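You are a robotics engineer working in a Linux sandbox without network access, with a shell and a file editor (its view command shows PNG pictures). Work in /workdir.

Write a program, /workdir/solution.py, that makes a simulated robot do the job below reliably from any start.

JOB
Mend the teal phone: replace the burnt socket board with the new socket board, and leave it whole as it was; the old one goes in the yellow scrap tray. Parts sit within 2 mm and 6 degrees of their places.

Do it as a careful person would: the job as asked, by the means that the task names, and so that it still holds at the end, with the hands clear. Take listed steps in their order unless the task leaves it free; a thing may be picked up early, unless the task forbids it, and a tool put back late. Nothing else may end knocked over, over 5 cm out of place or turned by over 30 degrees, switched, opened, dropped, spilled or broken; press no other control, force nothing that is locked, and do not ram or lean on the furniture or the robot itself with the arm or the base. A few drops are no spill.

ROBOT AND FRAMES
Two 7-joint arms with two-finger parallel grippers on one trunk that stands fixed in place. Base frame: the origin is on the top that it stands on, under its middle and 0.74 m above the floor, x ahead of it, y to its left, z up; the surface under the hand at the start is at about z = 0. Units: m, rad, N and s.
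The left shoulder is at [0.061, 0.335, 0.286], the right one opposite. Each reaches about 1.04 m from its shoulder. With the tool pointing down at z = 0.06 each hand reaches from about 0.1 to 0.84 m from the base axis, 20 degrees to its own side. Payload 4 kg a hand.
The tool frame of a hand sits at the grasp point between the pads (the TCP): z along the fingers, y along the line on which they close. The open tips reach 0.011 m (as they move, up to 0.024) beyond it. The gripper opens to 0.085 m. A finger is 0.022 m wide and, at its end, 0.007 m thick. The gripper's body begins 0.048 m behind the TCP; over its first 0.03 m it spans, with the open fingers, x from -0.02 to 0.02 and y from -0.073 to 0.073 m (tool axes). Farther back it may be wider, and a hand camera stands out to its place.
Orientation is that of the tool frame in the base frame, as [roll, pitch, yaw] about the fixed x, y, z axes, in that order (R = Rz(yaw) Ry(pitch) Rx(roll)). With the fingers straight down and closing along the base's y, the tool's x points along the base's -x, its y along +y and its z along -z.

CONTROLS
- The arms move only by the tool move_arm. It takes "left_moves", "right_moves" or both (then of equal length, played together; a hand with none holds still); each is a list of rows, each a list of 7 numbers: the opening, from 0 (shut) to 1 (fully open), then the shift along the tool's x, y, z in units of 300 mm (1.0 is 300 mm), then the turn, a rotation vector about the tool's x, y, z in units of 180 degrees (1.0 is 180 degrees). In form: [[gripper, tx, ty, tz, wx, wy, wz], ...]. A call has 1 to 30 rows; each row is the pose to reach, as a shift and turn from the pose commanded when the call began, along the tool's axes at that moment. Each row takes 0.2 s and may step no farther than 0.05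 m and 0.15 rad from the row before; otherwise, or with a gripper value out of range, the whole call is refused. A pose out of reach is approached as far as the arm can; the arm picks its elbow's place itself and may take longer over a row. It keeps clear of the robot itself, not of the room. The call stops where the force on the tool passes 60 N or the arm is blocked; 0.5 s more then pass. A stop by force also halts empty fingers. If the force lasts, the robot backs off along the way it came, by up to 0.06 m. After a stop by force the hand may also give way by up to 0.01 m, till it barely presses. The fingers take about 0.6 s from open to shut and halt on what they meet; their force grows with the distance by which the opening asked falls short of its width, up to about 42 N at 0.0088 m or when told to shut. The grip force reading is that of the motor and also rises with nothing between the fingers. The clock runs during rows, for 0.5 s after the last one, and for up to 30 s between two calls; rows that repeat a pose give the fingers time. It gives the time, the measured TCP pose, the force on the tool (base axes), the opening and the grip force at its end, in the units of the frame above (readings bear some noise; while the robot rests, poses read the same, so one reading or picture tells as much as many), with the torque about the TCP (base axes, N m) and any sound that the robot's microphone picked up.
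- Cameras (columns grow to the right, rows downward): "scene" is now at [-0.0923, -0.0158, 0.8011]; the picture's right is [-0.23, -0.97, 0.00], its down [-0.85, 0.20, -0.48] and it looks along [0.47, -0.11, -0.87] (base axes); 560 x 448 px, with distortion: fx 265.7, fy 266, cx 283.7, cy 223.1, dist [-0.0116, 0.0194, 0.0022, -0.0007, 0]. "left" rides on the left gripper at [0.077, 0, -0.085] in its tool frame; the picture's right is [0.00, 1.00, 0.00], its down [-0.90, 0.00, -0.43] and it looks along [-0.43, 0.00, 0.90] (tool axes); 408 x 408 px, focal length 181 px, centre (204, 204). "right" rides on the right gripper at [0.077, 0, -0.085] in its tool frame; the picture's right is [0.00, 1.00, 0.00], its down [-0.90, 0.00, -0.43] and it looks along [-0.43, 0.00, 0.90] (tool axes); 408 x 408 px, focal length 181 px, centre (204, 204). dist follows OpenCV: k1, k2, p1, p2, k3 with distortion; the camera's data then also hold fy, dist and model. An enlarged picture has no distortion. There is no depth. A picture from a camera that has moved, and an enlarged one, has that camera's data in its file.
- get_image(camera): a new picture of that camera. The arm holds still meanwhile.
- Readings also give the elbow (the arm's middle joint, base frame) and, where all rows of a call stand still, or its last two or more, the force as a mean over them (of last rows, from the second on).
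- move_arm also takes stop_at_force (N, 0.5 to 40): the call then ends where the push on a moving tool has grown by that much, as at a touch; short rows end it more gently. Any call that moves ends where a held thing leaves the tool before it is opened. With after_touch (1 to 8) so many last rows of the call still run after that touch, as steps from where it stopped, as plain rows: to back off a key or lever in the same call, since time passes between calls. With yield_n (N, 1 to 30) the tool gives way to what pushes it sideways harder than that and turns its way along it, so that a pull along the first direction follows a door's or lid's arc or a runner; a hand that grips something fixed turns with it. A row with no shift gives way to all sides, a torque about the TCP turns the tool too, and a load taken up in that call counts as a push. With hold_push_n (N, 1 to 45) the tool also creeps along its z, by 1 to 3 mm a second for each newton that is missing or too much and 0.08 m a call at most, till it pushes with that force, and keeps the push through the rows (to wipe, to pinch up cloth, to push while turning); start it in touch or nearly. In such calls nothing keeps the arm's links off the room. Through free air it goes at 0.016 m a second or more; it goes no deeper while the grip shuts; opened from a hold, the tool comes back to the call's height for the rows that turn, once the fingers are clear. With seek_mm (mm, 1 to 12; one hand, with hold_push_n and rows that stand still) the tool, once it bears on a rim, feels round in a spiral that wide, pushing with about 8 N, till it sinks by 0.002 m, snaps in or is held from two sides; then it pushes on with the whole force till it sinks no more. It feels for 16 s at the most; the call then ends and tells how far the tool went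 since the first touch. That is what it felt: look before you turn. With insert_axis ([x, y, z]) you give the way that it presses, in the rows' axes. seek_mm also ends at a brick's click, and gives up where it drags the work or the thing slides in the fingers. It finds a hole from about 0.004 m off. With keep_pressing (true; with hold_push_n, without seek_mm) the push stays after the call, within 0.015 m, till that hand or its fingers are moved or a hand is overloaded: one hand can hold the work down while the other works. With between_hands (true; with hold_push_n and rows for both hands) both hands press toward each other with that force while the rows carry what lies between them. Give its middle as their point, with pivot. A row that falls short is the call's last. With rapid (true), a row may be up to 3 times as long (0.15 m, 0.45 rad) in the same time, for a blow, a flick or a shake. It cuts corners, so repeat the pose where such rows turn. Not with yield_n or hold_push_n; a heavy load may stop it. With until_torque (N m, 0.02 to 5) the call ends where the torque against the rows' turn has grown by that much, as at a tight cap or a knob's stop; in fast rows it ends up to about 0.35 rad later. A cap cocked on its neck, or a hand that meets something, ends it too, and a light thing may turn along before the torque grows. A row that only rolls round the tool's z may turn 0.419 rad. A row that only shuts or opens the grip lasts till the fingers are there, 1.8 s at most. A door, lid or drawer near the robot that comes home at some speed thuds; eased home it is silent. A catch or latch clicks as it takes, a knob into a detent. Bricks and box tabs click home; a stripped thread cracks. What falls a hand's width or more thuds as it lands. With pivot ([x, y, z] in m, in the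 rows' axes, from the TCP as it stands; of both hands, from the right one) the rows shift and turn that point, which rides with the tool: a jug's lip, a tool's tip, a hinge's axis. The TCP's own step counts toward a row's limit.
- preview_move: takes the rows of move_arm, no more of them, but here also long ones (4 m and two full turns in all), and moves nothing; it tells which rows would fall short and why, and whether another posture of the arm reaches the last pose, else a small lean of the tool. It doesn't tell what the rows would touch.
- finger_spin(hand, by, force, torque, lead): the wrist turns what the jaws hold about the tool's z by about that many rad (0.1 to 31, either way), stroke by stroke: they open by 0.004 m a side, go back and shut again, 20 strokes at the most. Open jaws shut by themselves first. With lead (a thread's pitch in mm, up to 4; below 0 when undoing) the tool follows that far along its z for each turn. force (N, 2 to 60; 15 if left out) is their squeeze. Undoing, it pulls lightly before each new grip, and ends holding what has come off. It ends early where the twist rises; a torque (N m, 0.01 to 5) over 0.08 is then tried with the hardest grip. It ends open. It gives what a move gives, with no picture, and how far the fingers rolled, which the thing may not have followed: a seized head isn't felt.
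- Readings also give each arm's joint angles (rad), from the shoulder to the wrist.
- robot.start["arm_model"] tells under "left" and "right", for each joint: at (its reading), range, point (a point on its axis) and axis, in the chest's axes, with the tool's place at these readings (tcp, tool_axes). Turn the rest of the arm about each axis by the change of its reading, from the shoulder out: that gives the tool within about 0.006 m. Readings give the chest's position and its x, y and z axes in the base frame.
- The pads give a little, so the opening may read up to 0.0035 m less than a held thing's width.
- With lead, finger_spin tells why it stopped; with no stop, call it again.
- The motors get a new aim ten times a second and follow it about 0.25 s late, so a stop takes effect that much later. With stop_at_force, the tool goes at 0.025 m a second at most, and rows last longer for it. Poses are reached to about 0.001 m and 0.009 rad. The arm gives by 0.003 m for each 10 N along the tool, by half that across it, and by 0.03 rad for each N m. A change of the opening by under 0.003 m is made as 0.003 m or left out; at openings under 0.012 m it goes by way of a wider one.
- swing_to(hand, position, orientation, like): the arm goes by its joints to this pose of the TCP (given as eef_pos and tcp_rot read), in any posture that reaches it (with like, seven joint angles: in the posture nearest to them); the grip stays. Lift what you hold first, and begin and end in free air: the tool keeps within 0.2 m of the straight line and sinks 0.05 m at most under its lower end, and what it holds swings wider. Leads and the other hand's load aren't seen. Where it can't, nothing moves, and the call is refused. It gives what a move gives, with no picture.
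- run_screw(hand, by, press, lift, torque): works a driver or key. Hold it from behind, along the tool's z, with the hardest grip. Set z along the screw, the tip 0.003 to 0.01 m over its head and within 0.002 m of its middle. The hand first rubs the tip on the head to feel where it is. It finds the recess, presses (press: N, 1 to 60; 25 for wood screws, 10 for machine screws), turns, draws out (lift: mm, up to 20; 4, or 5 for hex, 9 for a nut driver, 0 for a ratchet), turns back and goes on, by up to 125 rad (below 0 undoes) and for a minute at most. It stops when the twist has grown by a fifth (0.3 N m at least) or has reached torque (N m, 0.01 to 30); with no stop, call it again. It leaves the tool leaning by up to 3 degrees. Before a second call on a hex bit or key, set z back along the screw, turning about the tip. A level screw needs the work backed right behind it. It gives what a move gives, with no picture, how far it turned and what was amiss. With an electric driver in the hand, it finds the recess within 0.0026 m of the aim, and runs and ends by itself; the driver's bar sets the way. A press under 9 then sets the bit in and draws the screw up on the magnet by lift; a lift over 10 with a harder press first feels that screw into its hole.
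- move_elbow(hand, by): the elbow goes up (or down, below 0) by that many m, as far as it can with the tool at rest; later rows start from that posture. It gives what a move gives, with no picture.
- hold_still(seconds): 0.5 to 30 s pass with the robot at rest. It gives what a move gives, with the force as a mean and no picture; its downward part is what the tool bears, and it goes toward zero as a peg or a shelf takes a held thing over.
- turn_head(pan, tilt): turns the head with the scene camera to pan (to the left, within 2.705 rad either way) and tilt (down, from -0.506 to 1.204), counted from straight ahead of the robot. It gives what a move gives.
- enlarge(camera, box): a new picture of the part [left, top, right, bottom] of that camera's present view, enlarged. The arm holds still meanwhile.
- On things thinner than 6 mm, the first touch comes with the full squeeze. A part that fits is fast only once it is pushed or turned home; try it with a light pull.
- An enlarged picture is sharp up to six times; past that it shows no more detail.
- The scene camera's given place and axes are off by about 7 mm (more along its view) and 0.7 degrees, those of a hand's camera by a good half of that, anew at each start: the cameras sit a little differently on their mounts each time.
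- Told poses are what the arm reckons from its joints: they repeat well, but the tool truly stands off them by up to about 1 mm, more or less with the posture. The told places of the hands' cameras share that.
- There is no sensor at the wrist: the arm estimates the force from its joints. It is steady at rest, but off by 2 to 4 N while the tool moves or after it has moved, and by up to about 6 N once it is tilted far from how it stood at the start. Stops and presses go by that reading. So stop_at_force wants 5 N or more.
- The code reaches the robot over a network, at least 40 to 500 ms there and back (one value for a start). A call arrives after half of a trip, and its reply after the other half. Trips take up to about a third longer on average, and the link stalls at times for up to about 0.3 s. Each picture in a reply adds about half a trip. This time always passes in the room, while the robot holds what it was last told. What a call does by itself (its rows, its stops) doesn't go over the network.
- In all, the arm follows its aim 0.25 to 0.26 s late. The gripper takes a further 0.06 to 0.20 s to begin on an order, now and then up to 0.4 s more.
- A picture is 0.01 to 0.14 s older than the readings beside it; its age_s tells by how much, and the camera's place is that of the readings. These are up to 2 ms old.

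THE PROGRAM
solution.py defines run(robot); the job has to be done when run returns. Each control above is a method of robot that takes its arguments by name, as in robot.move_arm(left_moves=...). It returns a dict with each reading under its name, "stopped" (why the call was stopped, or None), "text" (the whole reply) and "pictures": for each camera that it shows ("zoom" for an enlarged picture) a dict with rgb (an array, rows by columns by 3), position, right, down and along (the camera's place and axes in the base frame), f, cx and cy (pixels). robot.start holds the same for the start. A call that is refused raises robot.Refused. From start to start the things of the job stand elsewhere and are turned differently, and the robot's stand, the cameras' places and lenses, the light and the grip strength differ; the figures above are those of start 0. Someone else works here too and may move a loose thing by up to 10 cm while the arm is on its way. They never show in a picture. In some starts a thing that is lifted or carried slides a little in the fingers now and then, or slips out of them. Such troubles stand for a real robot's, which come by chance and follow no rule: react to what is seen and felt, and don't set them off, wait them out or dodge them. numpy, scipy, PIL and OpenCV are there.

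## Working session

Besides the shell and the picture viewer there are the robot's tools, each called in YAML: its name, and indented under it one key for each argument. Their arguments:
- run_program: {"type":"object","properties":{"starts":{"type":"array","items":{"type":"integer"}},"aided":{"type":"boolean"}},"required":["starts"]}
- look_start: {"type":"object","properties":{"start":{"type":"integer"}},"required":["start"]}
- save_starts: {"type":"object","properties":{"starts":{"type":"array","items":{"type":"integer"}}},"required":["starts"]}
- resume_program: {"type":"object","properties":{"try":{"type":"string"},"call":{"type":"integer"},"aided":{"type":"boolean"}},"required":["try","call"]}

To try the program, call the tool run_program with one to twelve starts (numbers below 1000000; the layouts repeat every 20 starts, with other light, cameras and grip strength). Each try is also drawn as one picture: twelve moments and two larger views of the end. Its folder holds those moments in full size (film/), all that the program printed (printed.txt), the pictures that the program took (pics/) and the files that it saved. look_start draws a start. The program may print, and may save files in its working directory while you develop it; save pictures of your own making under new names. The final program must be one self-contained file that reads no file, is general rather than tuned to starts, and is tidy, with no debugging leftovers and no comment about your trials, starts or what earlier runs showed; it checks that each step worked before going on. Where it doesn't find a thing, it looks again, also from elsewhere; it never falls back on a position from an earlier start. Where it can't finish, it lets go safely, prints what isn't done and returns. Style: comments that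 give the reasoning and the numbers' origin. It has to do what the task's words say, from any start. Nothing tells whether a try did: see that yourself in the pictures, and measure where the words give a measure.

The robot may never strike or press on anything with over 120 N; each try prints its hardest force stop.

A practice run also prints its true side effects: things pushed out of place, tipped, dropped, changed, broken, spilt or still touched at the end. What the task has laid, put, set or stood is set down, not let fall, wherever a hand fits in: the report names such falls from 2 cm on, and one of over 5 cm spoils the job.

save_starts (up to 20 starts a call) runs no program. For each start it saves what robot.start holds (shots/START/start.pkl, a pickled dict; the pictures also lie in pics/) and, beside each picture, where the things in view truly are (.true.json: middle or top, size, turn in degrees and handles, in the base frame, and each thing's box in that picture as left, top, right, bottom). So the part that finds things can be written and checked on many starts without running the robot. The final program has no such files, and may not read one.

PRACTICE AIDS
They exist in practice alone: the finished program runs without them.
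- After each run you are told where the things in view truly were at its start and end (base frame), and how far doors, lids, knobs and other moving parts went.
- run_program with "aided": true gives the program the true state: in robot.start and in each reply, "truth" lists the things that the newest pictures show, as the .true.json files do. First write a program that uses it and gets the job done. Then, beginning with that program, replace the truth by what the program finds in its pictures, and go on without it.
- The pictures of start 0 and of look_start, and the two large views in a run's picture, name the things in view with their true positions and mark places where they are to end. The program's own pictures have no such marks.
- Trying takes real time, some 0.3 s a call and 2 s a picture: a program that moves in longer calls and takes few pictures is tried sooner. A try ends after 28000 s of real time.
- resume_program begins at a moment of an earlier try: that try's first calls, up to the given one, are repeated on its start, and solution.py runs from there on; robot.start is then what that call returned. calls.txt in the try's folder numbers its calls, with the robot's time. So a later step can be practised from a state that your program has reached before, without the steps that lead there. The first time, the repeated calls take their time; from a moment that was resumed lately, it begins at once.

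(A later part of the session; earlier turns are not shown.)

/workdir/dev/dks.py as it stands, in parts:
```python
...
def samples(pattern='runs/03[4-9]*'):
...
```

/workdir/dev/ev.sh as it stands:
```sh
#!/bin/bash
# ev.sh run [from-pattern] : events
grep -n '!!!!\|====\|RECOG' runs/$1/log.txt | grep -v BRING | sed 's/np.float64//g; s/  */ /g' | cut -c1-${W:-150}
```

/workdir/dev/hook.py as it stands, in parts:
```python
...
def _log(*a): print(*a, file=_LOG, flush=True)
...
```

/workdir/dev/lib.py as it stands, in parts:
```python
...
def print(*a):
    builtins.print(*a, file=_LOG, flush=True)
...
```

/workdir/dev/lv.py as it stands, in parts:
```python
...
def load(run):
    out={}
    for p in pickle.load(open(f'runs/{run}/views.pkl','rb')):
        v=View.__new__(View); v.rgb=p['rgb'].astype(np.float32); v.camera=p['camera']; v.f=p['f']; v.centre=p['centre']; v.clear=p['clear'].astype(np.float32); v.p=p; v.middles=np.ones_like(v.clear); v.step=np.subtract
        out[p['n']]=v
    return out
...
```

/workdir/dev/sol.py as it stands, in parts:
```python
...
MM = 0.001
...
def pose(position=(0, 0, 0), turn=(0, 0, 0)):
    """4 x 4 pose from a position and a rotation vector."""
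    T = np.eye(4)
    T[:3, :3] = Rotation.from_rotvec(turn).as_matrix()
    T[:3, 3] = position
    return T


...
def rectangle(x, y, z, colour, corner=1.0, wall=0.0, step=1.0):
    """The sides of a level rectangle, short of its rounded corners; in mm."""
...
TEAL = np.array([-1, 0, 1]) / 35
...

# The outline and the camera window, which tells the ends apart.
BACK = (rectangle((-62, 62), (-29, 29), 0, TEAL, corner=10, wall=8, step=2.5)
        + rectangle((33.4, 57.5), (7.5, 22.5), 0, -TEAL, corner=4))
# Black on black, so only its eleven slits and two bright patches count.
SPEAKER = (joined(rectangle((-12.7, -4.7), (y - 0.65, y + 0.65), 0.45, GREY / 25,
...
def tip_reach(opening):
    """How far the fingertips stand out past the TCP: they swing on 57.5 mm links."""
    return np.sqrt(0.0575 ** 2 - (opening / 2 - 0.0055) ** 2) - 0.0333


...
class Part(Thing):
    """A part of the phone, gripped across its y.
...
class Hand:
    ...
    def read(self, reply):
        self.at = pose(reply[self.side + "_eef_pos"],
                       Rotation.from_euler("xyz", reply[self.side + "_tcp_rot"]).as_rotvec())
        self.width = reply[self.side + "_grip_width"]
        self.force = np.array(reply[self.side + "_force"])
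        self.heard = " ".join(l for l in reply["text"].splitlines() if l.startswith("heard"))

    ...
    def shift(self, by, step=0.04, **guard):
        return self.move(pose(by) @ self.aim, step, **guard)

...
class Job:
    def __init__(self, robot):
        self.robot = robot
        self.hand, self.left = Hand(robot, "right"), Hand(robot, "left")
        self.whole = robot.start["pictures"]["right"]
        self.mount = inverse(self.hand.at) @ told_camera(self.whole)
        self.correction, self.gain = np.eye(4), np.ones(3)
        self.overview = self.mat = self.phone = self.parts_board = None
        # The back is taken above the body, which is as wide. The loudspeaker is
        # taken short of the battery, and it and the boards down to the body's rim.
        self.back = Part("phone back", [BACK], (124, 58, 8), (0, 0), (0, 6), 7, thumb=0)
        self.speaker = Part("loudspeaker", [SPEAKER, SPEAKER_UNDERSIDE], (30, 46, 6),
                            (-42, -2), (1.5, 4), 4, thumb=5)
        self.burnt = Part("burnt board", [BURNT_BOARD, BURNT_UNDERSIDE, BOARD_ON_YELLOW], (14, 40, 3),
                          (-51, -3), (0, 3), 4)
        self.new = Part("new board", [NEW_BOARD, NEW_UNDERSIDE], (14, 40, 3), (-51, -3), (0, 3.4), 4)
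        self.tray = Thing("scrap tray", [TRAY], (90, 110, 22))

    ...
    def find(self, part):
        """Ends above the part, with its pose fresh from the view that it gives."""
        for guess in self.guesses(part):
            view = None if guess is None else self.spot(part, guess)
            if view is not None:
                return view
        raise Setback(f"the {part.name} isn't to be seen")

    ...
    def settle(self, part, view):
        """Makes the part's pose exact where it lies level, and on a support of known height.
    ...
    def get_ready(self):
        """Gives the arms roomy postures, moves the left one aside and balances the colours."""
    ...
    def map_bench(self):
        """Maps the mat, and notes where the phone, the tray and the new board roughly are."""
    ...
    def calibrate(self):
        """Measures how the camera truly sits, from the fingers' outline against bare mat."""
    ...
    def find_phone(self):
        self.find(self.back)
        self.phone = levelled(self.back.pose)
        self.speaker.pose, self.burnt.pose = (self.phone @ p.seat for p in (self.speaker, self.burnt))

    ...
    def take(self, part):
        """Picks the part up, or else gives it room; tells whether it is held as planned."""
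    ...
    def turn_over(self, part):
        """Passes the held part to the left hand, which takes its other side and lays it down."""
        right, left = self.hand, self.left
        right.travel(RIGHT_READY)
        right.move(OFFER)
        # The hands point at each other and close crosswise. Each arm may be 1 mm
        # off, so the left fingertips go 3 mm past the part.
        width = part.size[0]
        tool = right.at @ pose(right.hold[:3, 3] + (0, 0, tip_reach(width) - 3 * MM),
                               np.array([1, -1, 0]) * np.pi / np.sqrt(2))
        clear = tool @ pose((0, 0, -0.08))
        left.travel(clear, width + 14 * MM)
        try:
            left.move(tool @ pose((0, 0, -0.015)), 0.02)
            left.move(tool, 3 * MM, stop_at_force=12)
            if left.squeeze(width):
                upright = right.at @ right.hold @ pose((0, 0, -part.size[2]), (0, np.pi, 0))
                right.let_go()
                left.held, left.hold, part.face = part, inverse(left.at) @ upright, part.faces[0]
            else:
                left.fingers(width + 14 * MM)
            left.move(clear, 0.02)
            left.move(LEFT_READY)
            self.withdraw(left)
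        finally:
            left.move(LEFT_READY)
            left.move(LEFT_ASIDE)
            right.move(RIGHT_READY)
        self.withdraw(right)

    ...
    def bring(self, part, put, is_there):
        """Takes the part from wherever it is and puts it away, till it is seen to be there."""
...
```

```bash
cd /workdir; W=200 bash dev/ev.sh 035_start5 | tail -30; grep -n "==== DROP phone back" runs/035_start5/log.txt; L=$(grep -n "==== DROP phone back" runs/035_start5/log.txt | tail -1 | cut -d: -f1); sed -n "$((L-25)),$((L+75))p" runs/035_start5/log.txt | cut -c1-220
```

```text
317:!!!! MAKESHIFT burnt board [ 227. -108. 4. -3. 4. 75.] grip [-3. 0. 19. 0. -0. -0.] 0.04
374:==== DROP new board at [0.18 0.1 0.04] [179. 98. 45.6] [([0.179, 0.098, 0.015], -106.0, 0)]
375:!!!! the new board slipped out of the fingers
384: RECOG new board 0 [176.63 98.11 23.08 -9.97 4.88 -20.28]
480:==== DROP loudspeaker at [ 0.15 -0.04 0.07] [232.7 -40.2 65.9] [([0.232, -0.04, 0.031], -91.0, 0)]
481:!!!! the loudspeaker slipped out of the fingers
490: RECOG loudspeaker 0 [232.14 -39.94 35.19 -0.88 -0.35 -0.97]
609:==== DROP phone back at [0.29 0.06 0.07] [281. 4.8 65.6] [([0.278, 0.022, 0.029], 89.0, 94)]
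610:!!!! the phone back slipped out of the fingers
619: RECOG phone back 0 [278.43 54.42 9.22 0.76 1.63 178.77]
649:!!!! the phone back isn't to be made out in the fingers
665:!!!! MAKESHIFT phone back [279. 55. 8. 0. -0. 179.] grip [ 0. 0. 11. 0. 0. -180.] 0.058
704:!!!! the phone back isn't to be made out in the fingers
719:!!!! MAKESHIFT phone back [279. 96. 8. -0. 0. 89.] grip [-0. 0. 11. -0. -0. 0.] 0.058
758:!!!! the phone back isn't to be made out in the fingers
773:!!!! MAKESHIFT phone back [303. 94. 8. 0. 0. -1.] grip [ 0. 0. 11. 0. -0. -0.] 0.058
812:!!!! the phone back isn't to be made out in the fingers
827:!!!! MAKESHIFT phone back [304. 95. 8. -0. 0. 0.] grip [ 0. 0. 11. 0. -0. -0.] 0.058
867:!!!! the phone back isn't to be made out in the fingers
882:!!!! MAKESHIFT phone back [304. 97. 8. 0. 0. 0.] grip [ 0. 0. 11. -0. -0. 0.] 0.058
921:!!!! the phone back isn't to be made out in the fingers
936:!!!! MAKESHIFT phone back [304. 97. 8. 0. 0. -0.] grip [-0. 0. 11. 0. -0. 0.] 0.058
976:!!!! the phone back isn't to be made out in the fingers
991:!!!! MAKESHIFT phone back [304. 98. 8. 0. 0. -0.] grip [ 0. 0. 11. -0. -0. 0.] 0.058
1031:!!!! the phone back isn't to be made out in the fingers
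1046:!!!! MAKESHIFT phone back [304. 99. 8. 0. 0. 0.] grip [-0. 0. 11. 0. -0. 0.] 0.058
1085:!!!! the phone back isn't to be made out in the fingers
1100:!!!! MAKESHIFT phone back [304. 99. 8. 0. 0. -0.] grip [-0. 0. 11. 0. -0. 0.] 0.058
1140:!!!! the phone back isn't to be made out in the fingers
1143:!!!! the phone back couldn't be brought to its place
90:==== DROP phone back at [ 0.27 -0.04  0.07] [290.2  39.9  66.2] [([0.289, 0.039, 0.004], -90.0, 0)]
609:==== DROP phone back at [0.29 0.06 0.07] [281.    4.8  65.6] [([0.278, 0.022, 0.029], 89.0, 94)]
    search spot<find<bring 0.68 [290.06  59.86   7.79   0.     0.   179.96]
    fit spot<find<bring q1.00 [290.66  59.98   7.8   -0.61   0.88  -0.07] d [-0.2   0.02  0.01  0.27 -0.05 -0.02]
    fit spot<find<bring q1.00 [290.66  59.98   7.8   -0.59   0.88  -0.07] d [ 0.6   0.12  0.01 -0.59  0.88 -0.02]
    fit spot<find<bring q0.71 [290.67  59.91   7.79   1.34  -0.09 179.9 ] d [-0.6  -0.05  0.   -0.06 -0.86 -0.06]
    fit settle<bring<bring q0.91 [289.58  59.91   8.05  -0.     0.01  -0.13] d [-1.08 -0.08 -0.15 -0.    0.01 -0.06]
219 t304 mv<travel<grasp [289.9  59.8  74.6] [ 0.  -0.  -0.2] F [ 3.1 -4.1  0.7] w72.4 g0
220 t306 mv<grasp<grasp [289.6  59.3  28. ] [ 0.  -0.  -0.4] F [ 0.3 -3.8  1.3] w72.4 g0
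221 t307 mv<grasp<grasp [289.8  59.4  25.6] [ 0.  -0.  -0.4] F [ 1.3 -2.9  2.8] w72.4 g0
222 t308 mv<lower<grasp [289.7  60.   20.8] [ 0.1 -0.  -0. ] F [ 0.6 -2.6  1.2] w72.4 g0
223 t310 mv<fingers<squeeze [289.6  60.   20.8] [ 0.1 -0.  -0. ] F [-0.2 -1.9  1.7] w58.1 g35
224 PIC check_grip<check_grip<take [81, 117, 337, 373]
      truth new socket board [0.223, -0.04, 0.03] -90.0 0
      truth loudspeaker module [0.232, -0.04, 0.03] -89.0 0
      truth teal phone back [0.29, 0.06, 0.004] -90.0 0
      truth burnt socket board [0.292, -0.176, 0.006] 116.0 0
      truth yellow scrap tray [0.287, -0.18, 0.011] -65.0 0
    search check_grip<check_grip<take 0.73 [290.88  60.51   8.05   0.     0.    -0.13]
    fit check_grip<check_grip<take q0.99 [291.63  60.46   7.83  -0.53   0.73   0.03] d [ 2.04  0.56 -0.22 -0.53  0.72  0.15]
    fit check_grip<check_grip<take q0.99 [291.63  60.47   7.83  -0.56   0.73   0.02] d [ 0.75 -0.04 -0.22 -0.56  0.73  0.15]
    hold off nominal [ 2.03  0.44  0.21 -0.62  0.73  0.06]
225 t312 mv<take<bring [289.5  60.3  33.6] [ 0.1 -0.  -0. ] F [ 2.2 -3.6  0.7] w58.1 g35
226 t314 mv<travel<insert [289.5  59.9  65.5] [ 0.1 -0.  -0. ] F [ 1.  -3.4 -1.7] w58.1 g34
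227 t315 mv<travel<insert [281.    4.5  65.8] [-0.  0. -0.] F [ 2.3 -2.1  1.3] w58.1 g35
228 t316 mv<travel<insert [281.    4.8  65.7] [-0.  -0.   0.1] F [ 2.3 -2.2  1.7] w62.1 g0
229 t317 mv<travel<insert [281.    4.8  65.6] [-0.  -0.   0.1] F [ 2.5 -2.2  1.3] w45.9 g0
==== DROP phone back at [0.29 0.06 0.07] [281.    4.8  65.6] [([0.278, 0.022, 0.029], 89.0, 94)]
!!!! the phone back slipped out of the fingers
230 t318 mv<withdraw<withdraw [281.    4.6  75.6] [ 0.1 -0.  -0. ] F [ 1.7 -3.2 -0.4] w45.9 g0
231 t319 mv<travel<matches [292.   25.3 120.3] [ 0.1 -0.  -0. ] F [ 2.8 -3.1 -0.7] w85.3 g0
232 PIC matches<recognise<recognise [78, 64, 336, 322]
      truth new socket board [0.223, -0.04, 0.03] -90.0 0
      truth loudspeaker module [0.232, -0.04, 0.03] -89.0 0
      truth teal phone back [0.279, 0.054, 0.004] 89.0 180
      truth burnt socket board [0.292, -0.176, 0.006] 116.0 0
      truth yellow scrap tray [0.287, -0.18, 0.011] -65.0 0
    RECOG phone back 0 [278.43  54.42   9.22   0.76   1.63 178.77]
233 t324 mv<travel<spot [278.3  54.3 119.5] [ 0.1 -0.  -1.4] F [ 3.3 -3.3  1.1] w72.1 g0
234 t326 mv<travel<spot [278.4  54.2  75. ] [ 0.1 -0.  -1.4] F [ 1.2 -3.3  2.9] w72.1 g0
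235 PIC spot<find<bring [114, 118, 302, 306]
      truth new socket board [0.223, -0.04, 0.03] -90.0 0
      truth loudspeaker module [0.232, -0.04, 0.03] -89.0 0
      truth teal phone back [0.279, 0.054, 0.004] 89.0 180
      truth burnt socket board [0.292, -0.176, 0.006] 116.0 0
      truth yellow scrap tray [0.287, -0.18, 0.011] -65.0 0
    search spot<find<bring 0.54 [279.03  54.32   9.22   0.     0.   178.78]
    search spot<find<bring 0.58 [279.03  54.32   9.22   0.     0.    -1.22]
    fit spot<find<bring q0.71 [279.58  54.41   8.03   1.25  -0.02 178.76] d [-1.16 -0.03 -1.18 -1.06 -0.33 -0.  ]
    fit spot<find<bring q0.71 [279.58  54.41   8.03   1.25  -0.07 178.76] d [-0.55 -0.09 -1.19 -0.04 -0.8  -0.01]
    fit spot<find<bring q0.71 [279.58  54.41   8.03   0.03   0.8   -1.23] d [ 0.55  0.09 -1.19  0.02  0.8  -0.01]
    fit settle<bring<bring q0.62 [279.57  54.4    8.21   0.     0.   178.75] d [ 0.01  0.   -0.    0.   -0.   -0.02]
236 t327 mv<travel<grasp [280.3  54.1  75.8] [-0.2  0.2 -1.3] F [ 1.5 -3.2  0.9] w72.1 g0
237 t330 mv<grasp<grasp [279.2  54.3  28. ] [-0.3  0.2 -1.3] F [ 3.5 -2.5  3.8] w72.1 g0
238 t331 mv<grasp<grasp [279.5  54.3  25.5] [ 0.1 -0.  -1.3] F [ 3.2 -3.2  2.3] w72.1 g0
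239 t332 mv<lower<grasp [279.8  54.8  21.5] [ 0.1 -0.  -1.3] F [ 1.5 -3.1  2.6] w72.1 g0
240 t333 mv<fingers<squeeze [279.8  54.9  21.4] [ 0.1 -0.  -1.3] F [ 1.6 -3.1  2.9] w58.1 g35
241 PIC check_grip<check_grip<take [80, 117, 336, 373]
      truth new socket board [0.223, -0.04, 0.03] -90.0 0
      truth loudspeaker module [0.232, -0.04, 0.03] -89.0 0
      truth teal phone back [0.279, 0.055, 0.004] 89.0 180
      truth burnt socket board [0.292, -0.176, 0.006] 116.0 0
      truth yellow scrap tray [0.287, -0.18, 0.011] -65.0 0
    search check_grip<check_grip<take 0.40 [280.17  55.     8.21   0.     0.   178.75]
    fit check_grip<check_grip<take q0.66 [280.17  55.18   7.92   1.    -0.08 178.84] d [-0.59 -0.79 -0.29 -0.04 -0.64  0.09]
    fit check_grip<check_grip<take q0.66 [280.17  55.18   7.92   1.01  -0.01 178.84] d [-0.   -0.18 -0.29 -0.   -0.65  0.09]
    hold off nominal [  -0.22   -0.54   -0.01   -0.     -0.23 -179.96]
!!!! the phone back isn't to be made out in the fingers
242 t334 mv<fingers<withdraw [279.8  54.8  21.4] [ 0.1 -0.  -1.3] F [ 1.6 -3.2  2.9] w64.0 g0
243 t336 mv<withdraw<withdraw [279.9  54.7  75. ] [ 0.1 -0.  -1.3] F [ 2.2 -2.4  0.2] w64.0 g0
244 t337 mv<travel<spot [279.9  54.6  74.8] [ 0.1 -0.  -1.3] F [ 2.1 -2.3  0.2] w72.1 g0
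245 PIC spot<find<bring [114, 117, 302, 305]
      truth new socket board [0.223, -0.04, 0.03] -90.0 0
      truth loudspeaker module [0.232, -0.04, 0.03] -89.0 0
      truth teal phone back [0.279, 0.055, 0.004] 89.0 180
      truth burnt socket board [0.292, -0.176, 0.006] 116.0 0
      truth yellow scrap tray [0.287, -0.18, 0.011] -65.0 0
    search spot<find<bring 0.57 [278.77  55.     8.21   0.     0.   178.75]
    search spot<find<bring 0.60 [279.47  55.     8.21   0.     0.    -1.25]
    fit spot<find<bring q0.71 [279.47  55.11   8.08   1.07   0.03 178.8 ] d [ 0.11 -0.71 -0.12  0.03 -0.69  0.06]
    fit spot<find<bring q0.71 [279.47  55.12   8.09   1.07   0.03 178.8 ] d [-0.7  -0.13 -0.12  0.03 -0.69  0.06]
    fit spot<find<bring q0.71 [279.47  55.11   8.08  -0.     0.69  -1.2 ] d [ 0.    0.11 -0.12 -0.01  0.69  0.06]
    fit settle<bring<bring q0.62 [279.45  55.12   8.23   0.    -0.   178.81] d [ 0.02 -0.    0.02 -0.   -0.   -0.  ]
!!!! MAKESHIFT phone back [279.  55.   8.   0.  -0. 179.] grip [   0.    0.   11.    0.    0. -180.] 0.058
246 t338 mv<travel<grasp [279.   54.9  74.7] [ 0.1 -0.  -1.3] F [ 2.4 -1.6  0.5] w72.1 g0
247 t341 mv<grasp<grasp [278.9  54.5  26.9] [ 0.1 -0.  -1.3] F [ 2.5 -2.7  4. ] w72.1 g0
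248 t342 mv<grasp<grasp [279.1  55.2  23. ] [-0.3  0.2 -0.8] F [ 1.2 -2.4  3. ] w72.1 g0
249 t343 mv<lower<grasp [279.6  55.   19.2] [-0.3  0.2 -0.8] F [ 2.5 -1.1  3.7] w72.1 g0
250 t344 mv<fingers<squeeze [279.6  55.2  19.7] [-0.2  0.2 -0.8] F [ 0.4 -1.   2.8] w58.1 g35
251 t346 mv<take<bring [279.6  55.5  31.8] [-0.3  0.2 -0.8] F [ 3.5 -2.2  1.8] w58.1 g35
252 t348 mv<travel<park [279.1  54.8  66. ] [-0.3  0.2 -0.8] F [ 2.2 -2.1 -0.3] w58.1 g35
253 t351 mv<travel<park [282.4  96.   66.1] [  0.3   0.2 -90.3] F [ 2.9 -4.   0.9] w58.1 g35
254 t353 mv<lower<set_down [282.3  96.   24.4] [  0.3   0.1 -90.2] F [ 1.9 -4.1  4.9] w58.1 g35
255 t355 mv<lower<set_down [282.4  96.2  19.6] [  0.2   0.2 -90.1] F [ 1.5 -1.6  6.6] w58.1 g35
256 t356 mv<fingers<let_go [282.2  96.1  17.8] [  0.1   0.3 -90.1] F [ 1.6 -3.3  2.9] w72.1 g0
257 t358 mv<travel<spot [282.7  95.9  75.2] [  0.3   0.2 -90.2] F [ 1.2 -2.4  0.8] w72.1 g0
258 t364 mv<travel<spot [282.8  96.   75.1] [-0.  -0.1 89.6] F [ 0.4 -2.5  1.5] w72.1 g0
259 PIC spot<find<bring [116, 119, 302, 305]
      truth new socket board [0.223, -0.04, 0.03] -90.0 0
      truth loudspeaker module [0.232, -0.04, 0.03] -89.0 0
      truth teal phone back [0.282, 0.097, 0.004] 0.0 180
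      truth burnt socket board [0.292, -0.176, 0.006] 116.0 0
    search spot<find<bring 0.55 [280.86  95.56   8.13   0.     0.    89.48]
```

```bash
cd /workdir; cat dev/pv.py dev/lv.py
```

```text
"""pv.py out.png run cols size n1 n2 ... : montage of the views with these call numbers"""
import sys,pickle,cv2,numpy as np
out,run,cols,size=sys.argv[1],sys.argv[2],int(sys.argv[3]),int(sys.argv[4])
P={p['n']:p for p in pickle.load(open(f'runs/{run}/views.pkl','rb'))}
ims=[]
for n in sys.argv[5:]:
    p=P[int(n)]; im=cv2.resize(p['rgb'],(size,size),interpolation=cv2.INTER_CUBIC)[...,::-1].copy()
    cv2.putText(im,f"{n} {p['who'][:22]}",(4,14),0,0.45,(0,255,255),1); ims.append(im)
while len(ims)%cols: ims.append(np.zeros_like(ims[0]))
cv2.imwrite(out,np.vstack([np.hstack(ims[i:i+cols]) for i in range(0,len(ims),cols)]))
import pickle,sys
from sol import *
import sol
np.set_printoptions(precision=2,suppress=True,linewidth=200)
def six(T): return np.r_[T[:3,3]/MM,turn_of(T)/DEG]
def load(run):
    out={}
    for p in pickle.load(open(f'runs/{run}/views.pkl','rb')):
        v=View.__new__(View); v.rgb=p['rgb'].astype(np.float32); v.camera=p['camera']; v.f=p['f']; v.centre=p['centre']; v.clear=p['clear'].astype(np.float32); v.p=p; v.middles=np.ones_like(v.clear); v.step=np.subtract
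        out[p['n']]=v
    return out
def overlay(v,pairs,k=2,gain=1.0):
    im=cv2.resize(np.clip(v.rgb*gain,0,255).astype(np.uint8),None,fx=k,fy=k,interpolation=cv2.INTER_CUBIC)[...,::-1].copy()
    for shape,T in pairs:
        pts,pix,nor,off,h,sc=v.edges(shape,T,1*MM)
        for p,hh in zip(pix,h):
            c=(128,128,128) if np.isnan(hh) else (0,255,0) if hh>0.25 else (0,0,255)
            cv2.circle(im,tuple(np.round((p+0.5)*k-0.5).astype(int).tolist()),1,c,-1)
    return im
def rect(v,T,x,y,z=0.0,k=8,gain=1.0,grid=5):
    """top view in frame T; x down, y right (mm ranges)"""
    xs=np.arange(x[0],x[1],1/k); ys=np.arange(y[0],y[1],1/k)
    P=np.stack(np.broadcast_arrays(xs[:,None],ys[None,:],z),-1)*MM
    im=np.clip(sample(v.rgb,v.project(carry(T,P)))*gain,0,255).astype(np.uint8)[...,::-1].copy()
    for a in range(int(np.ceil(x[0]/grid))*grid,int(x[1]),grid):
        i=int((a-x[0])*k); cv2.line(im,(0,i),(8,i),(0,255,255),1); cv2.putText(im,str(a),(10,i+4),0,0.35,(0,255,255),1)
    for a in range(int(np.ceil(y[0]/grid))*grid,int(y[1]),grid):
        j=int((a-y[0])*k); cv2.line(im,(j,0),(j,8),(0,255,255),1); cv2.putText(im,str(a),(j-8,20),0,0.35,(0,255,255),1)
    return im
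def hcat(ims):
    h=max(i.shape[0] for i in ims); return np.hstack([np.pad(i,((0,h-i.shape[0]),(0,4),(0,0))) for i in ims])
```

```bash
cd /workdir; export PYTHONPATH=dev:$PYTHONPATH; python dev/pv.py /tmp/a.png 035_start5 3 420 224 232 235 241 245 259
```

```text
(no output)
```

View /tmp/a.png

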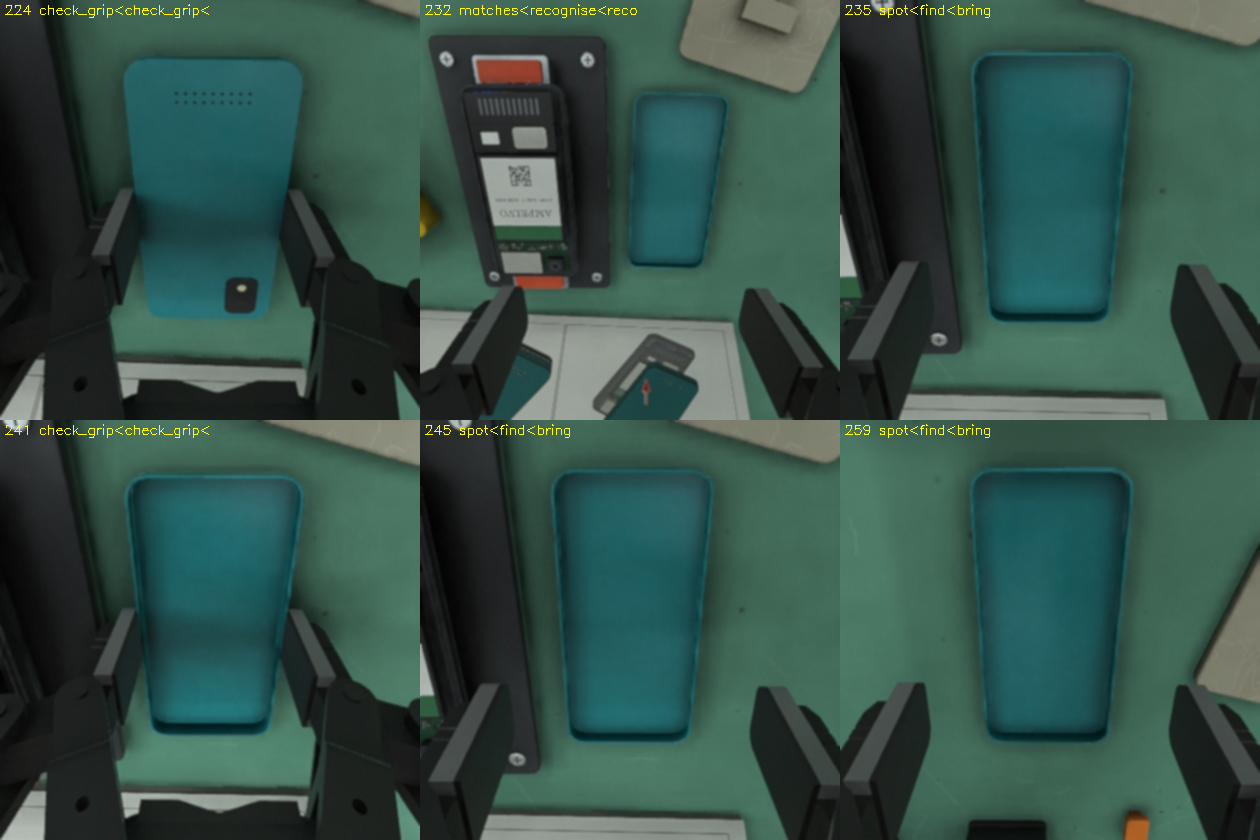

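```bash
cd /workdir; ls dev; grep -ln "arm_model" dev/*.py; python - <<'E'
import pickle
s=pickle.load(open('shots/0/start.pkl','rb'))
for side in ('left','right'):
    print(side,[j['range'] for j in s['arm_model'][side]['joints']] if 'joints' in s['arm_model'][side] else s['arm_model'][side])
E
grep -l "TURN OVER" runs/*/log.txt | tail -5
```

```text
br.py
c1.py
core.py
dbg.py
dk.py
dk2.py
dk3.py
dk4.py
dk5.py
dk6.py
dk7.py
dks.py
ds.py
e_dark.py
e_drop.py
e_flip.py
e_meet.py
ev.sh
hook.py
ik.py
ik2.py
k2.py
kin.py
lib.py
lv.py
mm.py
mont.py
o1.py
o2.py
o3.py
pd.py
pv.py
r1.py
r2.py
r3.py
rev.py
rev2.py
rev3.py
shapes.py
show.sh
sol.py
sol_v1.py
sol_v2.py
sol_v3.py
sol_v4.py
sol_v5.py
t1.py
t10.py
t2.py
t3.py
t4.py
t5.py
t6.py
t7.py
t8.py
t9.py
v0.py
v1.py
v2.py
v3.py
v4.py
v5.py
v6.py
v7.py
v8.py
xp.py
dev/ik.py
dev/kin.py
left {'at': [0.11659, 0.37682, -0.52691, 1.55474, 0.1953, 1.26309, 2.46929], 'range': [[-3.05433, 3.05433], [-2.19911, 2.19911], [-3.05433, 3.05433], [0.03491, 2.53073], [-3.05433, 3.05433], [-2.04204, 2.04204], [-3.05433, 3.05433]], 'point': [[0.06, 0.33, -0.1283], [0.0606, 0.3353, 0.0], [0.1383, 0.3327, 0.1957], [0.2115, 0.3185, 0.3925], [0.3633, 0.1897, 0.3304], [0.4422, 0.1267, 0.2983], [0.442, 0.1266, 0.1309]], 'axis': [[0.0, 0.0, -1.0], [0.1163, 0.9932, 0.0], [0.3655, -0.0428, 0.9298], [0.565, 0.8041, -0.185], [0.7455, -0.5936, -0.3032], [0.6228, 0.7824, -0.0002], [-0.0003, 0.0, -1.0]], 'slides': [False, False, False, False, False, False, False], 'tcp': [0.442, 0.1266, -0.0112], 'tool_axes': [[-1.0, 0.0, 0.0003], [0.0, 1.0, 0.0], [-0.0003, 0.0, -1.0]]}
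right {'at': [-0.75468, 0.65816, -1.49086, 1.58773, 0.65677, 1.50762, 2.37976], 'range': [[-3.05433, 3.05433], [-2.19911, 2.19911], [-3.05433, 3.05433], [0.03491, 2.53073], [-3.05433, 3.05433], [-2.04204, 2.04204], [-3.05433, 3.05433]], 'point': [[0.06, -0.33, -0.1283], [0.0563, -0.3339, 0.0], [0.1457, -0.4267, 0.1665], [0.2361, -0.5111, 0.3368], [0.3832, -0.3635, 0.3277], [0.4594, -0.2903, 0.3211], [0.4594, -0.29, 0.1537]], 'axis': [[0.0, 0.0, 1.0], [0.6851, 0.7284, 0.0], [-0.4456, 0.4191, -0.7911], [-0.5197, 0.5984, 0.6098], [-0.7213, -0.6898, 0.0621], [-0.6911, 0.7227, 0.0005], [-0.0003, -0.001, 1.0]], 'slides': [False, False, False, False, False, False, False], 'tcp': [0.4594, -0.2898, 0.0116], 'tool_axes': [[-1.0, -0.0012, -0.0003], [-0.0012, 1.0, 0.001], [0.0003, 0.001, -1.0]]}
runs/034_start14/log.txt
runs/034_start17/log.txt
runs/034_start4/log.txt
runs/035_start19/log.txt
runs/035_start8/log.txt
```

```bash
cd /workdir; cat dev/e_flip.py; for r in 035_start19 035_start8; do L=$(grep -n "TURN OVER" runs/$r/log.txt | head -1 | cut -d: -f1); sed -n "$((L-14)),$((L+14))p" runs/$r/log.txt | grep -v truth | cut -c1-250; echo; done
```

```text
# ==== experiment: turn a part upside down once, before it is fitted
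_bring = Job.bring
def bring(self, part, put, is_there):
    if put == self.fit_in and part is not self.back:
        view = self.find(part); self.settle(part, view); self.pick(part); self.turn_over(part)
        _log('==== FLIPPED', part.name)
    _bring(self, part, put, is_there)
Job.bring = bring
    fit check_grip<check_grip<take q0.87 [171.92 -41.38   6.13   0.15  -1.1    2.41] d [ 0.74 -0.44 -0.04  0.12 -1.11 -0.13]
    fit check_grip<check_grip<take q0.78 [171.85 -39.44   6.15   0.03  -1.22   2.31] d [ 0.07 -0.47 -0.02  0.01 -1.22 -0.24]
    hold off nominal [ 0.6  -0.43  0.1   0.16 -1.1  -0.2 ]
256 t443 mv<take<bring [172.7 -40.8  35.7] [-0.  -0.   2.6] F [ 0.7 -1.2 -3.1] w46.0 g35
257 t445 mv<travel<turn_over [172.9 -40.9  65.7] [-0.  -0.   2.6] F [ 0.6  1.2 -1.9] w46.0 g35
258 t448 mv<travel<turn_over [ 329.9 -150.7  350. ] [-0.2 -0.   0. ] F [-1.8 -0.3 -3.1] w46.0 g34
259 t453 mv<turn_over<bring [ 319.7 -279.7  329.9] [ 79.6  86.5 -55.4] F [ 2.8  0.4 -0.5] w46.0 g35
260 t457 mv<travel<turn_over [ 309.6 -169.9  371. ] [-69.7  -3.    4.3] F [ 1.9  1.5 -0.4] w43.6 g0 left [-0.227, 0.641, -1.44, 2.119, 0.113, -0.183, 2.154] [0.298, 0.3961, 0.6269]
261 t458 mv<turn_over<bring [ 315.  -231.4  348.2] [-69.8  -3.2   4.3] F [1.8 1.6 1.6] w43.6 g0 left [0.049, 0.688, -1.239, 2.018, 0.007, -0.26, 2.26] [0.3229, 0.327, 0.6151]
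262 t460 mv<turn_over<bring [ 316.2 -244.9  343.9] [-69.7  -3.2   4.3] F [ 1.   1.  -0.4] w43.6 g0 left [0.103, 0.696, -1.199, 1.99, 0.003, -0.267, 2.26] [0.3249, 0.312, 0.612]
263 t461 mv<fingers<squeeze [ 316.  -244.4  343.4] [-69.5  -3.1   4.3] F [ 1.1  2.6 -0.3] w30.4 g35 left [0.103, 0.696, -1.197, 1.99, 0.003, -0.265, 2.26] [0.3249, 0.312, 0.612]
264 t463 mv<fingers<let_go [ 319.6 -279.9  329.8] [ 79.6  86.9 -55.5] F [ 2.8 -0.4 -0.5] w54.0 g0
265 t464 mv<turn_over<bring [ 310.  -169.   371.5] [-70.2  -3.3   3.9] F [ 3.4  0.2 -0.1] w30.4 g35 left [-0.232, 0.66, -1.45, 2.126, 0.084, -0.197, 2.206] [0.304, 0.399, 0.6217]
266 t467 mv<turn_over<bring [330.3 149.3 349.8] [-0.   0.1  0. ] F [ 2.8  1.  -1.3] w30.4 g35 left [-0.595, 0.29, -1.494, 1.66, 0.29, 1.464, 2.215] [0.1478, 0.4029, 0.6908]
!!!! TURN OVER
267 t470 mv<travel<park [385.1 115.5 120. ] [ 1.1  0.4 59.8] F [ 0.1  0.4 -0.5] w30.4 g35 left [0.058, 0.586, -0.756, 1.936, 0.529, 0.85, 1.0] [0.289, 0.3241, 0.6389]
268 t473 mv<travel<park [384.5 115.8  65.3] [ 1.4  0.6 59.9] F [ 1.   1.7 -1.4] w30.4 g35 left [0.129, 0.684, -0.656, 1.986, 0.63, 0.712, 0.913] [0.322, 0.3031, 0.6141]
269 t475 mv<lower<set_down [384.1 116.2  28.5] [ 1.4  0.6 59.9] F [1.  1.5 2.1] w30.4 g34 left [0.183, 0.752, -0.579, 2.011, 0.705, 0.614, 0.85] [0.3411, 0.2841, 0.5959]
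270 t477 mv<lower<set_down [384.7 116.   23.8] [ 1.1  0.5 59.9] F [0.8 2.4 3.6] w30.4 g34 left [0.19, 0.757, -0.567, 2.016, 0.716, 0.599, 0.841] [0.3432, 0.282, 0.594]
271 t479 mv<fingers<let_go [384.7 116.   23.8] [ 1.3  0.5 59.9] F [ 2.2  2.2 -1.1] w54.0 g0 left [0.188, 0.759, -0.569, 2.012, 0.714, 0.602, 0.843] [0.3428, 0.282, 0.5929]
272 t480 mv<fingers<withdraw [384.7 116.   23.8] [ 1.3  0.5 59.9] F [ 2.   1.9 -1.2] w60.0 g0 left [0.188, 0.759, -0.569, 2.012, 0.714, 0.602, 0.843] [0.3428, 0.282, 0.5929]
273 t482 mv<withdraw<withdraw [384.9 115.5  73.1] [ 1.3  0.5 59.9] F [ 0.4  0.5 -2.2] w60.0 g0 left [0.12, 0.668, -0.67, 1.979, 0.614, 0.73, 0.927] [0.3172, 0.306, 0.6181]
274 t484 mv<turn_over<bring [330.2 150.2 349.5] [0.  0.1 0.1] F [ 2.   0.7 -1.5] w60.0 g0 left [-0.602, 0.281, -1.485, 1.662, 0.279, 1.461, 2.227] [0.145, 0.402, 0.6921]
275 t487 mv<turn_over<bring [350.2 399.5 349.6] [0.1 0.2 0.1] F [0.5 0.7 0.9] w60.0 g0 left [-1.388, 0.63, -1.934, 1.724, 0.585, 1.66, 2.573] [0.09, 0.5718, 0.629]
276 t492 mv<turn_over<bring [ 330.4 -149.7  349.7] [ 0.  -0.1 -0.2] F [ 0.8  0.9 -0.8] w54.0 g0
!!!! TURN OVER
277 t493 mv<withdraw<withdraw [ 330.4 -149.6  349.7] [ 0.1 -0.1 -0.2] F [ 0.7  0.8 -0.1] w54.0 g0
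278 t496 mv<travel<spot [383.8 116.  118.8] [ -0.2  -0.1 -30. ] F [-1.4  1.  -1.3] w54.0 g0
279 t498 mv<travel<spot [384.  115.5  74.1] [ -0.2  -0.1 -30. ] F [ 0.3  0.3 -0.9] w54.0 g0

    fit check_grip<check_grip<take q1.00 [261.99  -0.13   2.72   0.42   2.05 -22.94] d [ 0.57 -0.   -0.14  0.    2.07 -0.02]
    fit check_grip<check_grip<take q1.00 [262.3    0.59   2.71   0.43   2.07 -22.96] d [ 0.26  0.   -0.15  0.01  2.1  -0.04]
    hold off nominal [ 0.68 -0.28 -0.64 -0.21  1.9   0.35]
191 t297 mv<take<bring [261.1  -0.5  33.9] [  0.2   0.1 -23.4] F [ 2.3  1.7 -0.1] w40.2 g40
192 t298 mv<travel<turn_over [261.8   0.3  66.7] [  0.2   0.1 -23.4] F [ 0.1 -0.1 -0.2] w40.2 g40
193 t302 mv<travel<turn_over [ 330.1 -149.   350.5] [-0.2  0.2  0.2] F [1.  1.4 0.2] w40.2 g40
194 t306 mv<turn_over<bring [ 320.8 -279.1  330.9] [ 79.2  86.5 -55.7] F [1.7 6.4 0.5] w40.2 g40
195 t310 mv<travel<turn_over [ 309.3 -166.4  368.9] [-69.8  -3.    4.5] F [0.1 1.3 1.7] w28.1 g0 left [-0.237, 0.649, -1.447, 2.133, 0.099, -0.194, 2.175] [0.2999, 0.3987, 0.6251]
196 t311 mv<turn_over<bring [ 314.9 -227.2  347.5] [-69.9  -3.    4.3] F [0.8 1.3 1. ] w28.1 g0 left [0.033, 0.693, -1.248, 2.03, 0.03, -0.265, 2.246] [0.324, 0.3311, 0.613]
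197 t313 mv<turn_over<bring [ 317.  -240.5  344.1] [-69.9  -3.    4.3] F [-0.8  0.1  0.9] w28.1 g0 left [0.086, 0.702, -1.21, 2.0, 0.026, -0.271, 2.246] [0.3269, 0.3168, 0.6109]
198 t314 mv<fingers<squeeze [ 316.8 -240.6  344.5] [-70.5  -3.1   4.2] F [-0.2 -0.2  1.1] w13.7 g39 left [0.084, 0.709, -1.213, 2.005, 0.033, -0.284, 2.248] [0.3289, 0.317, 0.609]
199 t315 mv<fingers<let_go [ 321.3 -279.2  330.5] [ 79.3  86.7 -55.5] F [-0.6  3.1  0.1] w48.0 g0
200 t316 mv<turn_over<bring [ 310.2 -165.7  370.5] [-70.3  -3.1   4.2] F [0.7 0.4 1.6] w13.7 g40 left [-0.244, 0.66, -1.456, 2.135, 0.103, -0.201, 2.185] [0.3029, 0.402, 0.622]
201 t319 mv<turn_over<bring [330.  149.9 350.6] [ 0.2  0.3 -0.1] F [ 0.4 -3.1  0.4] w13.7 g40 left [-0.588, 0.288, -1.485, 1.655, 0.286, 1.471, 2.22] [0.148, 0.402, 0.691]
!!!! TURN OVER
202 t321 mv<travel<park [367.9  36.3 119.9] [-2.3  0.3 -0. ] F [-0.4 -0.4  0.5] w13.7 g40 left [0.115, 0.721, -0.965, 1.855, 0.707, 0.923, 1.74] [0.333, 0.306, 0.6049]
203 t324 mv<travel<park [368.3  36.   66.4] [-2.4  0.4  0.1] F [ 1.5 -0.8  0.7] w13.7 g40 left [0.176, 0.801, -0.866, 1.906, 0.812, 0.798, 1.66] [0.3549, 0.285, 0.5819]
204 t326 mv<lower<set_down [368.8  36.2  28.8] [-2.4  0.4  0.1] F [ 0.4 -0.8 -0.5] w13.7 g40 left [0.22, 0.86, -0.789, 1.929, 0.892, 0.714, 1.6] [0.3701, 0.268, 0.5641]
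205 t327 mv<lower<set_down [368.9  36.1  24.7] [-2.4  0.4  0.1] F [ 0.1 -0.3  0.7] w13.7 g40 left [0.225, 0.866, -0.78, 1.93, 0.901, 0.703, 1.593] [0.3708, 0.266, 0.5621] stopped in row 5 (left hand): the force on the tool changed by as much as was a
206 t328 mv<lower<set_down [368.9  36.1  24.6] [-2.3  0.3  0.1] F [-0.6  0.4  4. ] w13.7 g40 left [0.229, 0.866, -0.778, 1.93, 0.901, 0.705, 1.592] [0.3709, 0.2651, 0.562]
207 t330 mv<fingers<let_go [369.   36.2  24.6] [-2.4  0.4  0.1] F [ 0.8 -0.3 -0.3] w48.0 g0 left [0.225, 0.866, -0.78, 1.93, 0.901, 0.703, 1.593] [0.3712, 0.266, 0.5619]
208 t331 mv<fingers<withdraw [369.   36.2  24.6] [-2.4  0.4  0.1] F [ 0.8 -0.3 -0.3] w53.8 g0 left [0.225, 0.866, -0.78, 1.93, 0.901, 0.703, 1.593] [0.3712, 0.266, 0.5619]
209 t333 mv<withdraw<withdraw [368.3  36.6  72.8] [-2.4  0.3  0.1] F [ 1.3 -1.3 -1.9] w53.8 g0 left [0.169, 0.789, -0.876, 1.904, 0.798, 0.81, 1.672] [0.3519, 0.288, 0.586]
210 t335 mv<turn_over<bring [328.9 148.7 349.2] [-0.1 -0.2  0.1] F [ 2.6 -3.2 -2.3] w53.8 g0 left [-0.606, 0.255, -1.466, 1.667, 0.257, 1.447, 2.251] [0.136, 0.3962, 0.695]
211 t338 mv<turn_over<bring [349.9 398.4 350.5] [ 0.2 -0.2 -0. ] F [ 2.4 -2.5 -0.2] w53.8 g0 left [-1.4, 0.62, -1.939, 1.728, 0.579, 1.649, 2.581] [0.0869, 0.5689, 0.632]
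212 t342 mv<turn_over<bring [ 330.6 -149.5  350.5] [-0.2  0.2  0.1] F [0.8 2.5 0.6] w48.0 g0
!!!! TURN OVER
213 t343 mv<withdraw<withdraw [ 330.8 -149.6  350.4] [-0.   0.2  0.1] F [ 1.   2.1 -0.1] w48.0 g0
214 t346 mv<travel<spot [370.2  36.4 120.1] [  0.1  -0.1 -90. ] F [ 0.  -0.7  0.3] w48.0 g0
```

```bash
cd /workdir; cat dev/kin.py | head -80; cat dev/ik2.py | head -60
```

```text
import pickle,numpy as np
from scipy.spatial.transform import Rotation as Rot
from scipy.optimize import least_squares
np.set_printoptions(precision=3,suppress=True,linewidth=200)
d0=pickle.load(open('shots/0/start.pkl','rb'))
def fk(q,hand='right',d=d0):
    m=d['arm_model'][hand]; R=np.eye(3); t=np.zeros(3); pts=[]
    for i in range(7):
        p=np.array(m['point'][i]); pts.append(R@p+t)
        r=Rot.from_rotvec(np.array(m['axis'][i])*(q[i]-m['at'][i])).as_matrix()
        t=R@(p-r@p)+t; R=R@r
    c=np.array(d['chest position'])
    return R@m['tcp']+t+c, R@np.array(m['tool_axes']).T, np.array(pts)+c
def ik(p,R,q0,hand='right',elbow=None):
    def res(q):
        a,b,pts=fk(q,hand)
        r=[(a-p)*100,Rot.from_matrix(R.T@b).as_rotvec()*30,0.01*(q-q0)]
        if elbow is not None: r.append(0.5*(pts[3]-elbow))
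        return np.concatenate(r)
    return least_squares(res,q0).x
if __name__=='__main__':
    for i in range(20):
        d=pickle.load(open(f'shots/{i}/start.pkl','rb'))
        print(i,np.array(d['right_joint angles']),np.array(d['right_elbow']),'|',np.array(d['left_joint angles']),np.array(d['left_elbow']), np.round(fk(d['right_joint angles'])[0]-d['right_eef_pos'],3))
from ik import *
from multiprocessing import Pool
HR=np.array([-0.6, 0.38, -1.6, 1.66, 0.38, 1.5, 2.1]); HL=np.array([0.117, 0.377, -0.527, 1.555, 0.195, 1.264, 2.47])
def best(side,T,H):
    rng=np.random.default_rng(0); out=[]
    for k in range(4):
        q,e,mg=ik(side,T,H+rng.normal(0,0.6,7)*(k>0))
        if e<0.01: out.append((np.linalg.norm(q-H),q,mg,fk(side,q,True)[1][3]))
    return min(out,key=lambda o:o[0]) if out else None
def f(a):
    x,y,z,psi,el=a
    F=flat(x,y,z,psi*DEG)@pose(turn=(el*DEG,0,0)); res=[]
    R=lambda roll:F@flat(0,0,0,-np.pi/2)@pose(turn=(0,np.pi/2,0))@DOWN@pose(turn=(0,0,roll*DEG))
    L=lambda roll:F@pose((0,0.04,0))@flat(0,0,0,np.pi/2)@pose(turn=(0,np.pi/2,0))@DOWN@pose(turn=(0,0,roll*DEG))
    rs={r:best('right',R(r),HR) for r in (0,90)}; ls={r:best('left',L(r),HL) for r in (0,90,-90)}
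    for rr,lr in ((0,90),(0,-90),(90,0)):
        if rs[rr] and ls[lr]: res.append((min(rs[rr][2],ls[lr][2]),a,rr,lr,rs[rr],ls[lr]))
    return res
if __name__=='__main__':
    A=list(itertools.product((0.27,0.32),(-0.15,-0.25,-0.32),(0.2,0.3),(-15,0,15),(0,20,35)))
    out=sum(Pool().map(f,A),[])
    for m,a,rr,lr,r,l in sorted([o for o in out if o[5][3][2]>0.4 and o[4][3][2]>0.15],key=lambda o:-o[0])[:22]: print('%.2f'%m,a,rr,lr,'R',r[1],r[3],'L',l[1],l[3])
```

```bash
cd /workdir; cp dev/sol.py dev/sol_v6.py; python - <<'E'
s=open('dev/sol.py').read()
def rep(a,b):
    global s
    assert s.count(a)==1,a
    s=s.replace(a,b)
rep('''# The outline and the camera window, which tells the ends apart.
BACK = (rectangle((-62, 62), (-29, 29), 0, TEAL, corner=10, wall=8, step=2.5)
        + rectangle((33.4, 57.5), (7.5, 22.5), 0, -TEAL, corner=4))
''','''BACK_OUTLINE = rectangle((-62, 62), (-29, 29), 0, TEAL, corner=10, wall=8, step=2.5)
# The camera window tells the ends and the faces apart, so it has over a third of the samples.
BACK = BACK_OUTLINE + rectangle((33.4, 57.5), (7.5, 22.5), 0, -TEAL, corner=4, step=0.7)
''')
rep('''Part("phone back", [BACK], (124''','''Part("phone back", [BACK, BACK_OUTLINE], (124''')
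rep('''        # The hands point at each other and close crosswise. Each arm may be 1 mm
        # off, so the left fingertips go 3 mm past the part.
        width = part.size[0]
        tool = right.at @ pose(right.hold[:3, 3] + (0, 0, tip_reach(width) - 3 * MM),
                               np.array([1, -1, 0]) * np.pi / np.sqrt(2))
''','''        # The hands point at each other and close crosswise. The back is too long for
        # that, so there the left fingers go beside the right ones, with 8 mm between.
        if part is self.back:
            width, aside, axis, flip = part.width, 0.03, np.array([1, 0, 0]), (np.pi, 0, 0)
        else:
            width, aside, axis, flip = part.size[0], 0, np.array([1, -1, 0]) / np.sqrt(2), (0, np.pi, 0)
        # Each arm may be 1 mm off, so the left fingertips go 3 mm past the part.
        tool = right.at @ pose(right.hold[:3, 3] + (aside, 0, tip_reach(width) - 3 * MM), np.pi * axis)
''')
rep('''pose((0, 0, -part.size[2]), (0, np.pi, 0))''','''pose((0, 0, -part.size[2]), flip)''')
open('dev/sol.py','w').write(s)
E
cat > dev/e_flipb.py <<'E'

# ==== experiment: turn the back upside down once it is off, and go straight to putting it on again
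def _run(robot):
    job = Job(robot)
    job.get_ready(); job.map_bench(); job.calibrate(); job.find_phone()
    job.bring(job.back, job.park, job.on_mat)
    view = job.find(job.back); job.settle(job.back, view); job.take(job.back); job.turn_over(job.back)
    _log('==== FLIPPED')
    job.bring(job.back, job.fit_in, job.is_home)
    job.hand.shift((0, 0, 0.1)); print('done')
E
cat dev/sol.py dev/hook.py dev/e_flipb.py > solution.py
```

```text
(no output)
```

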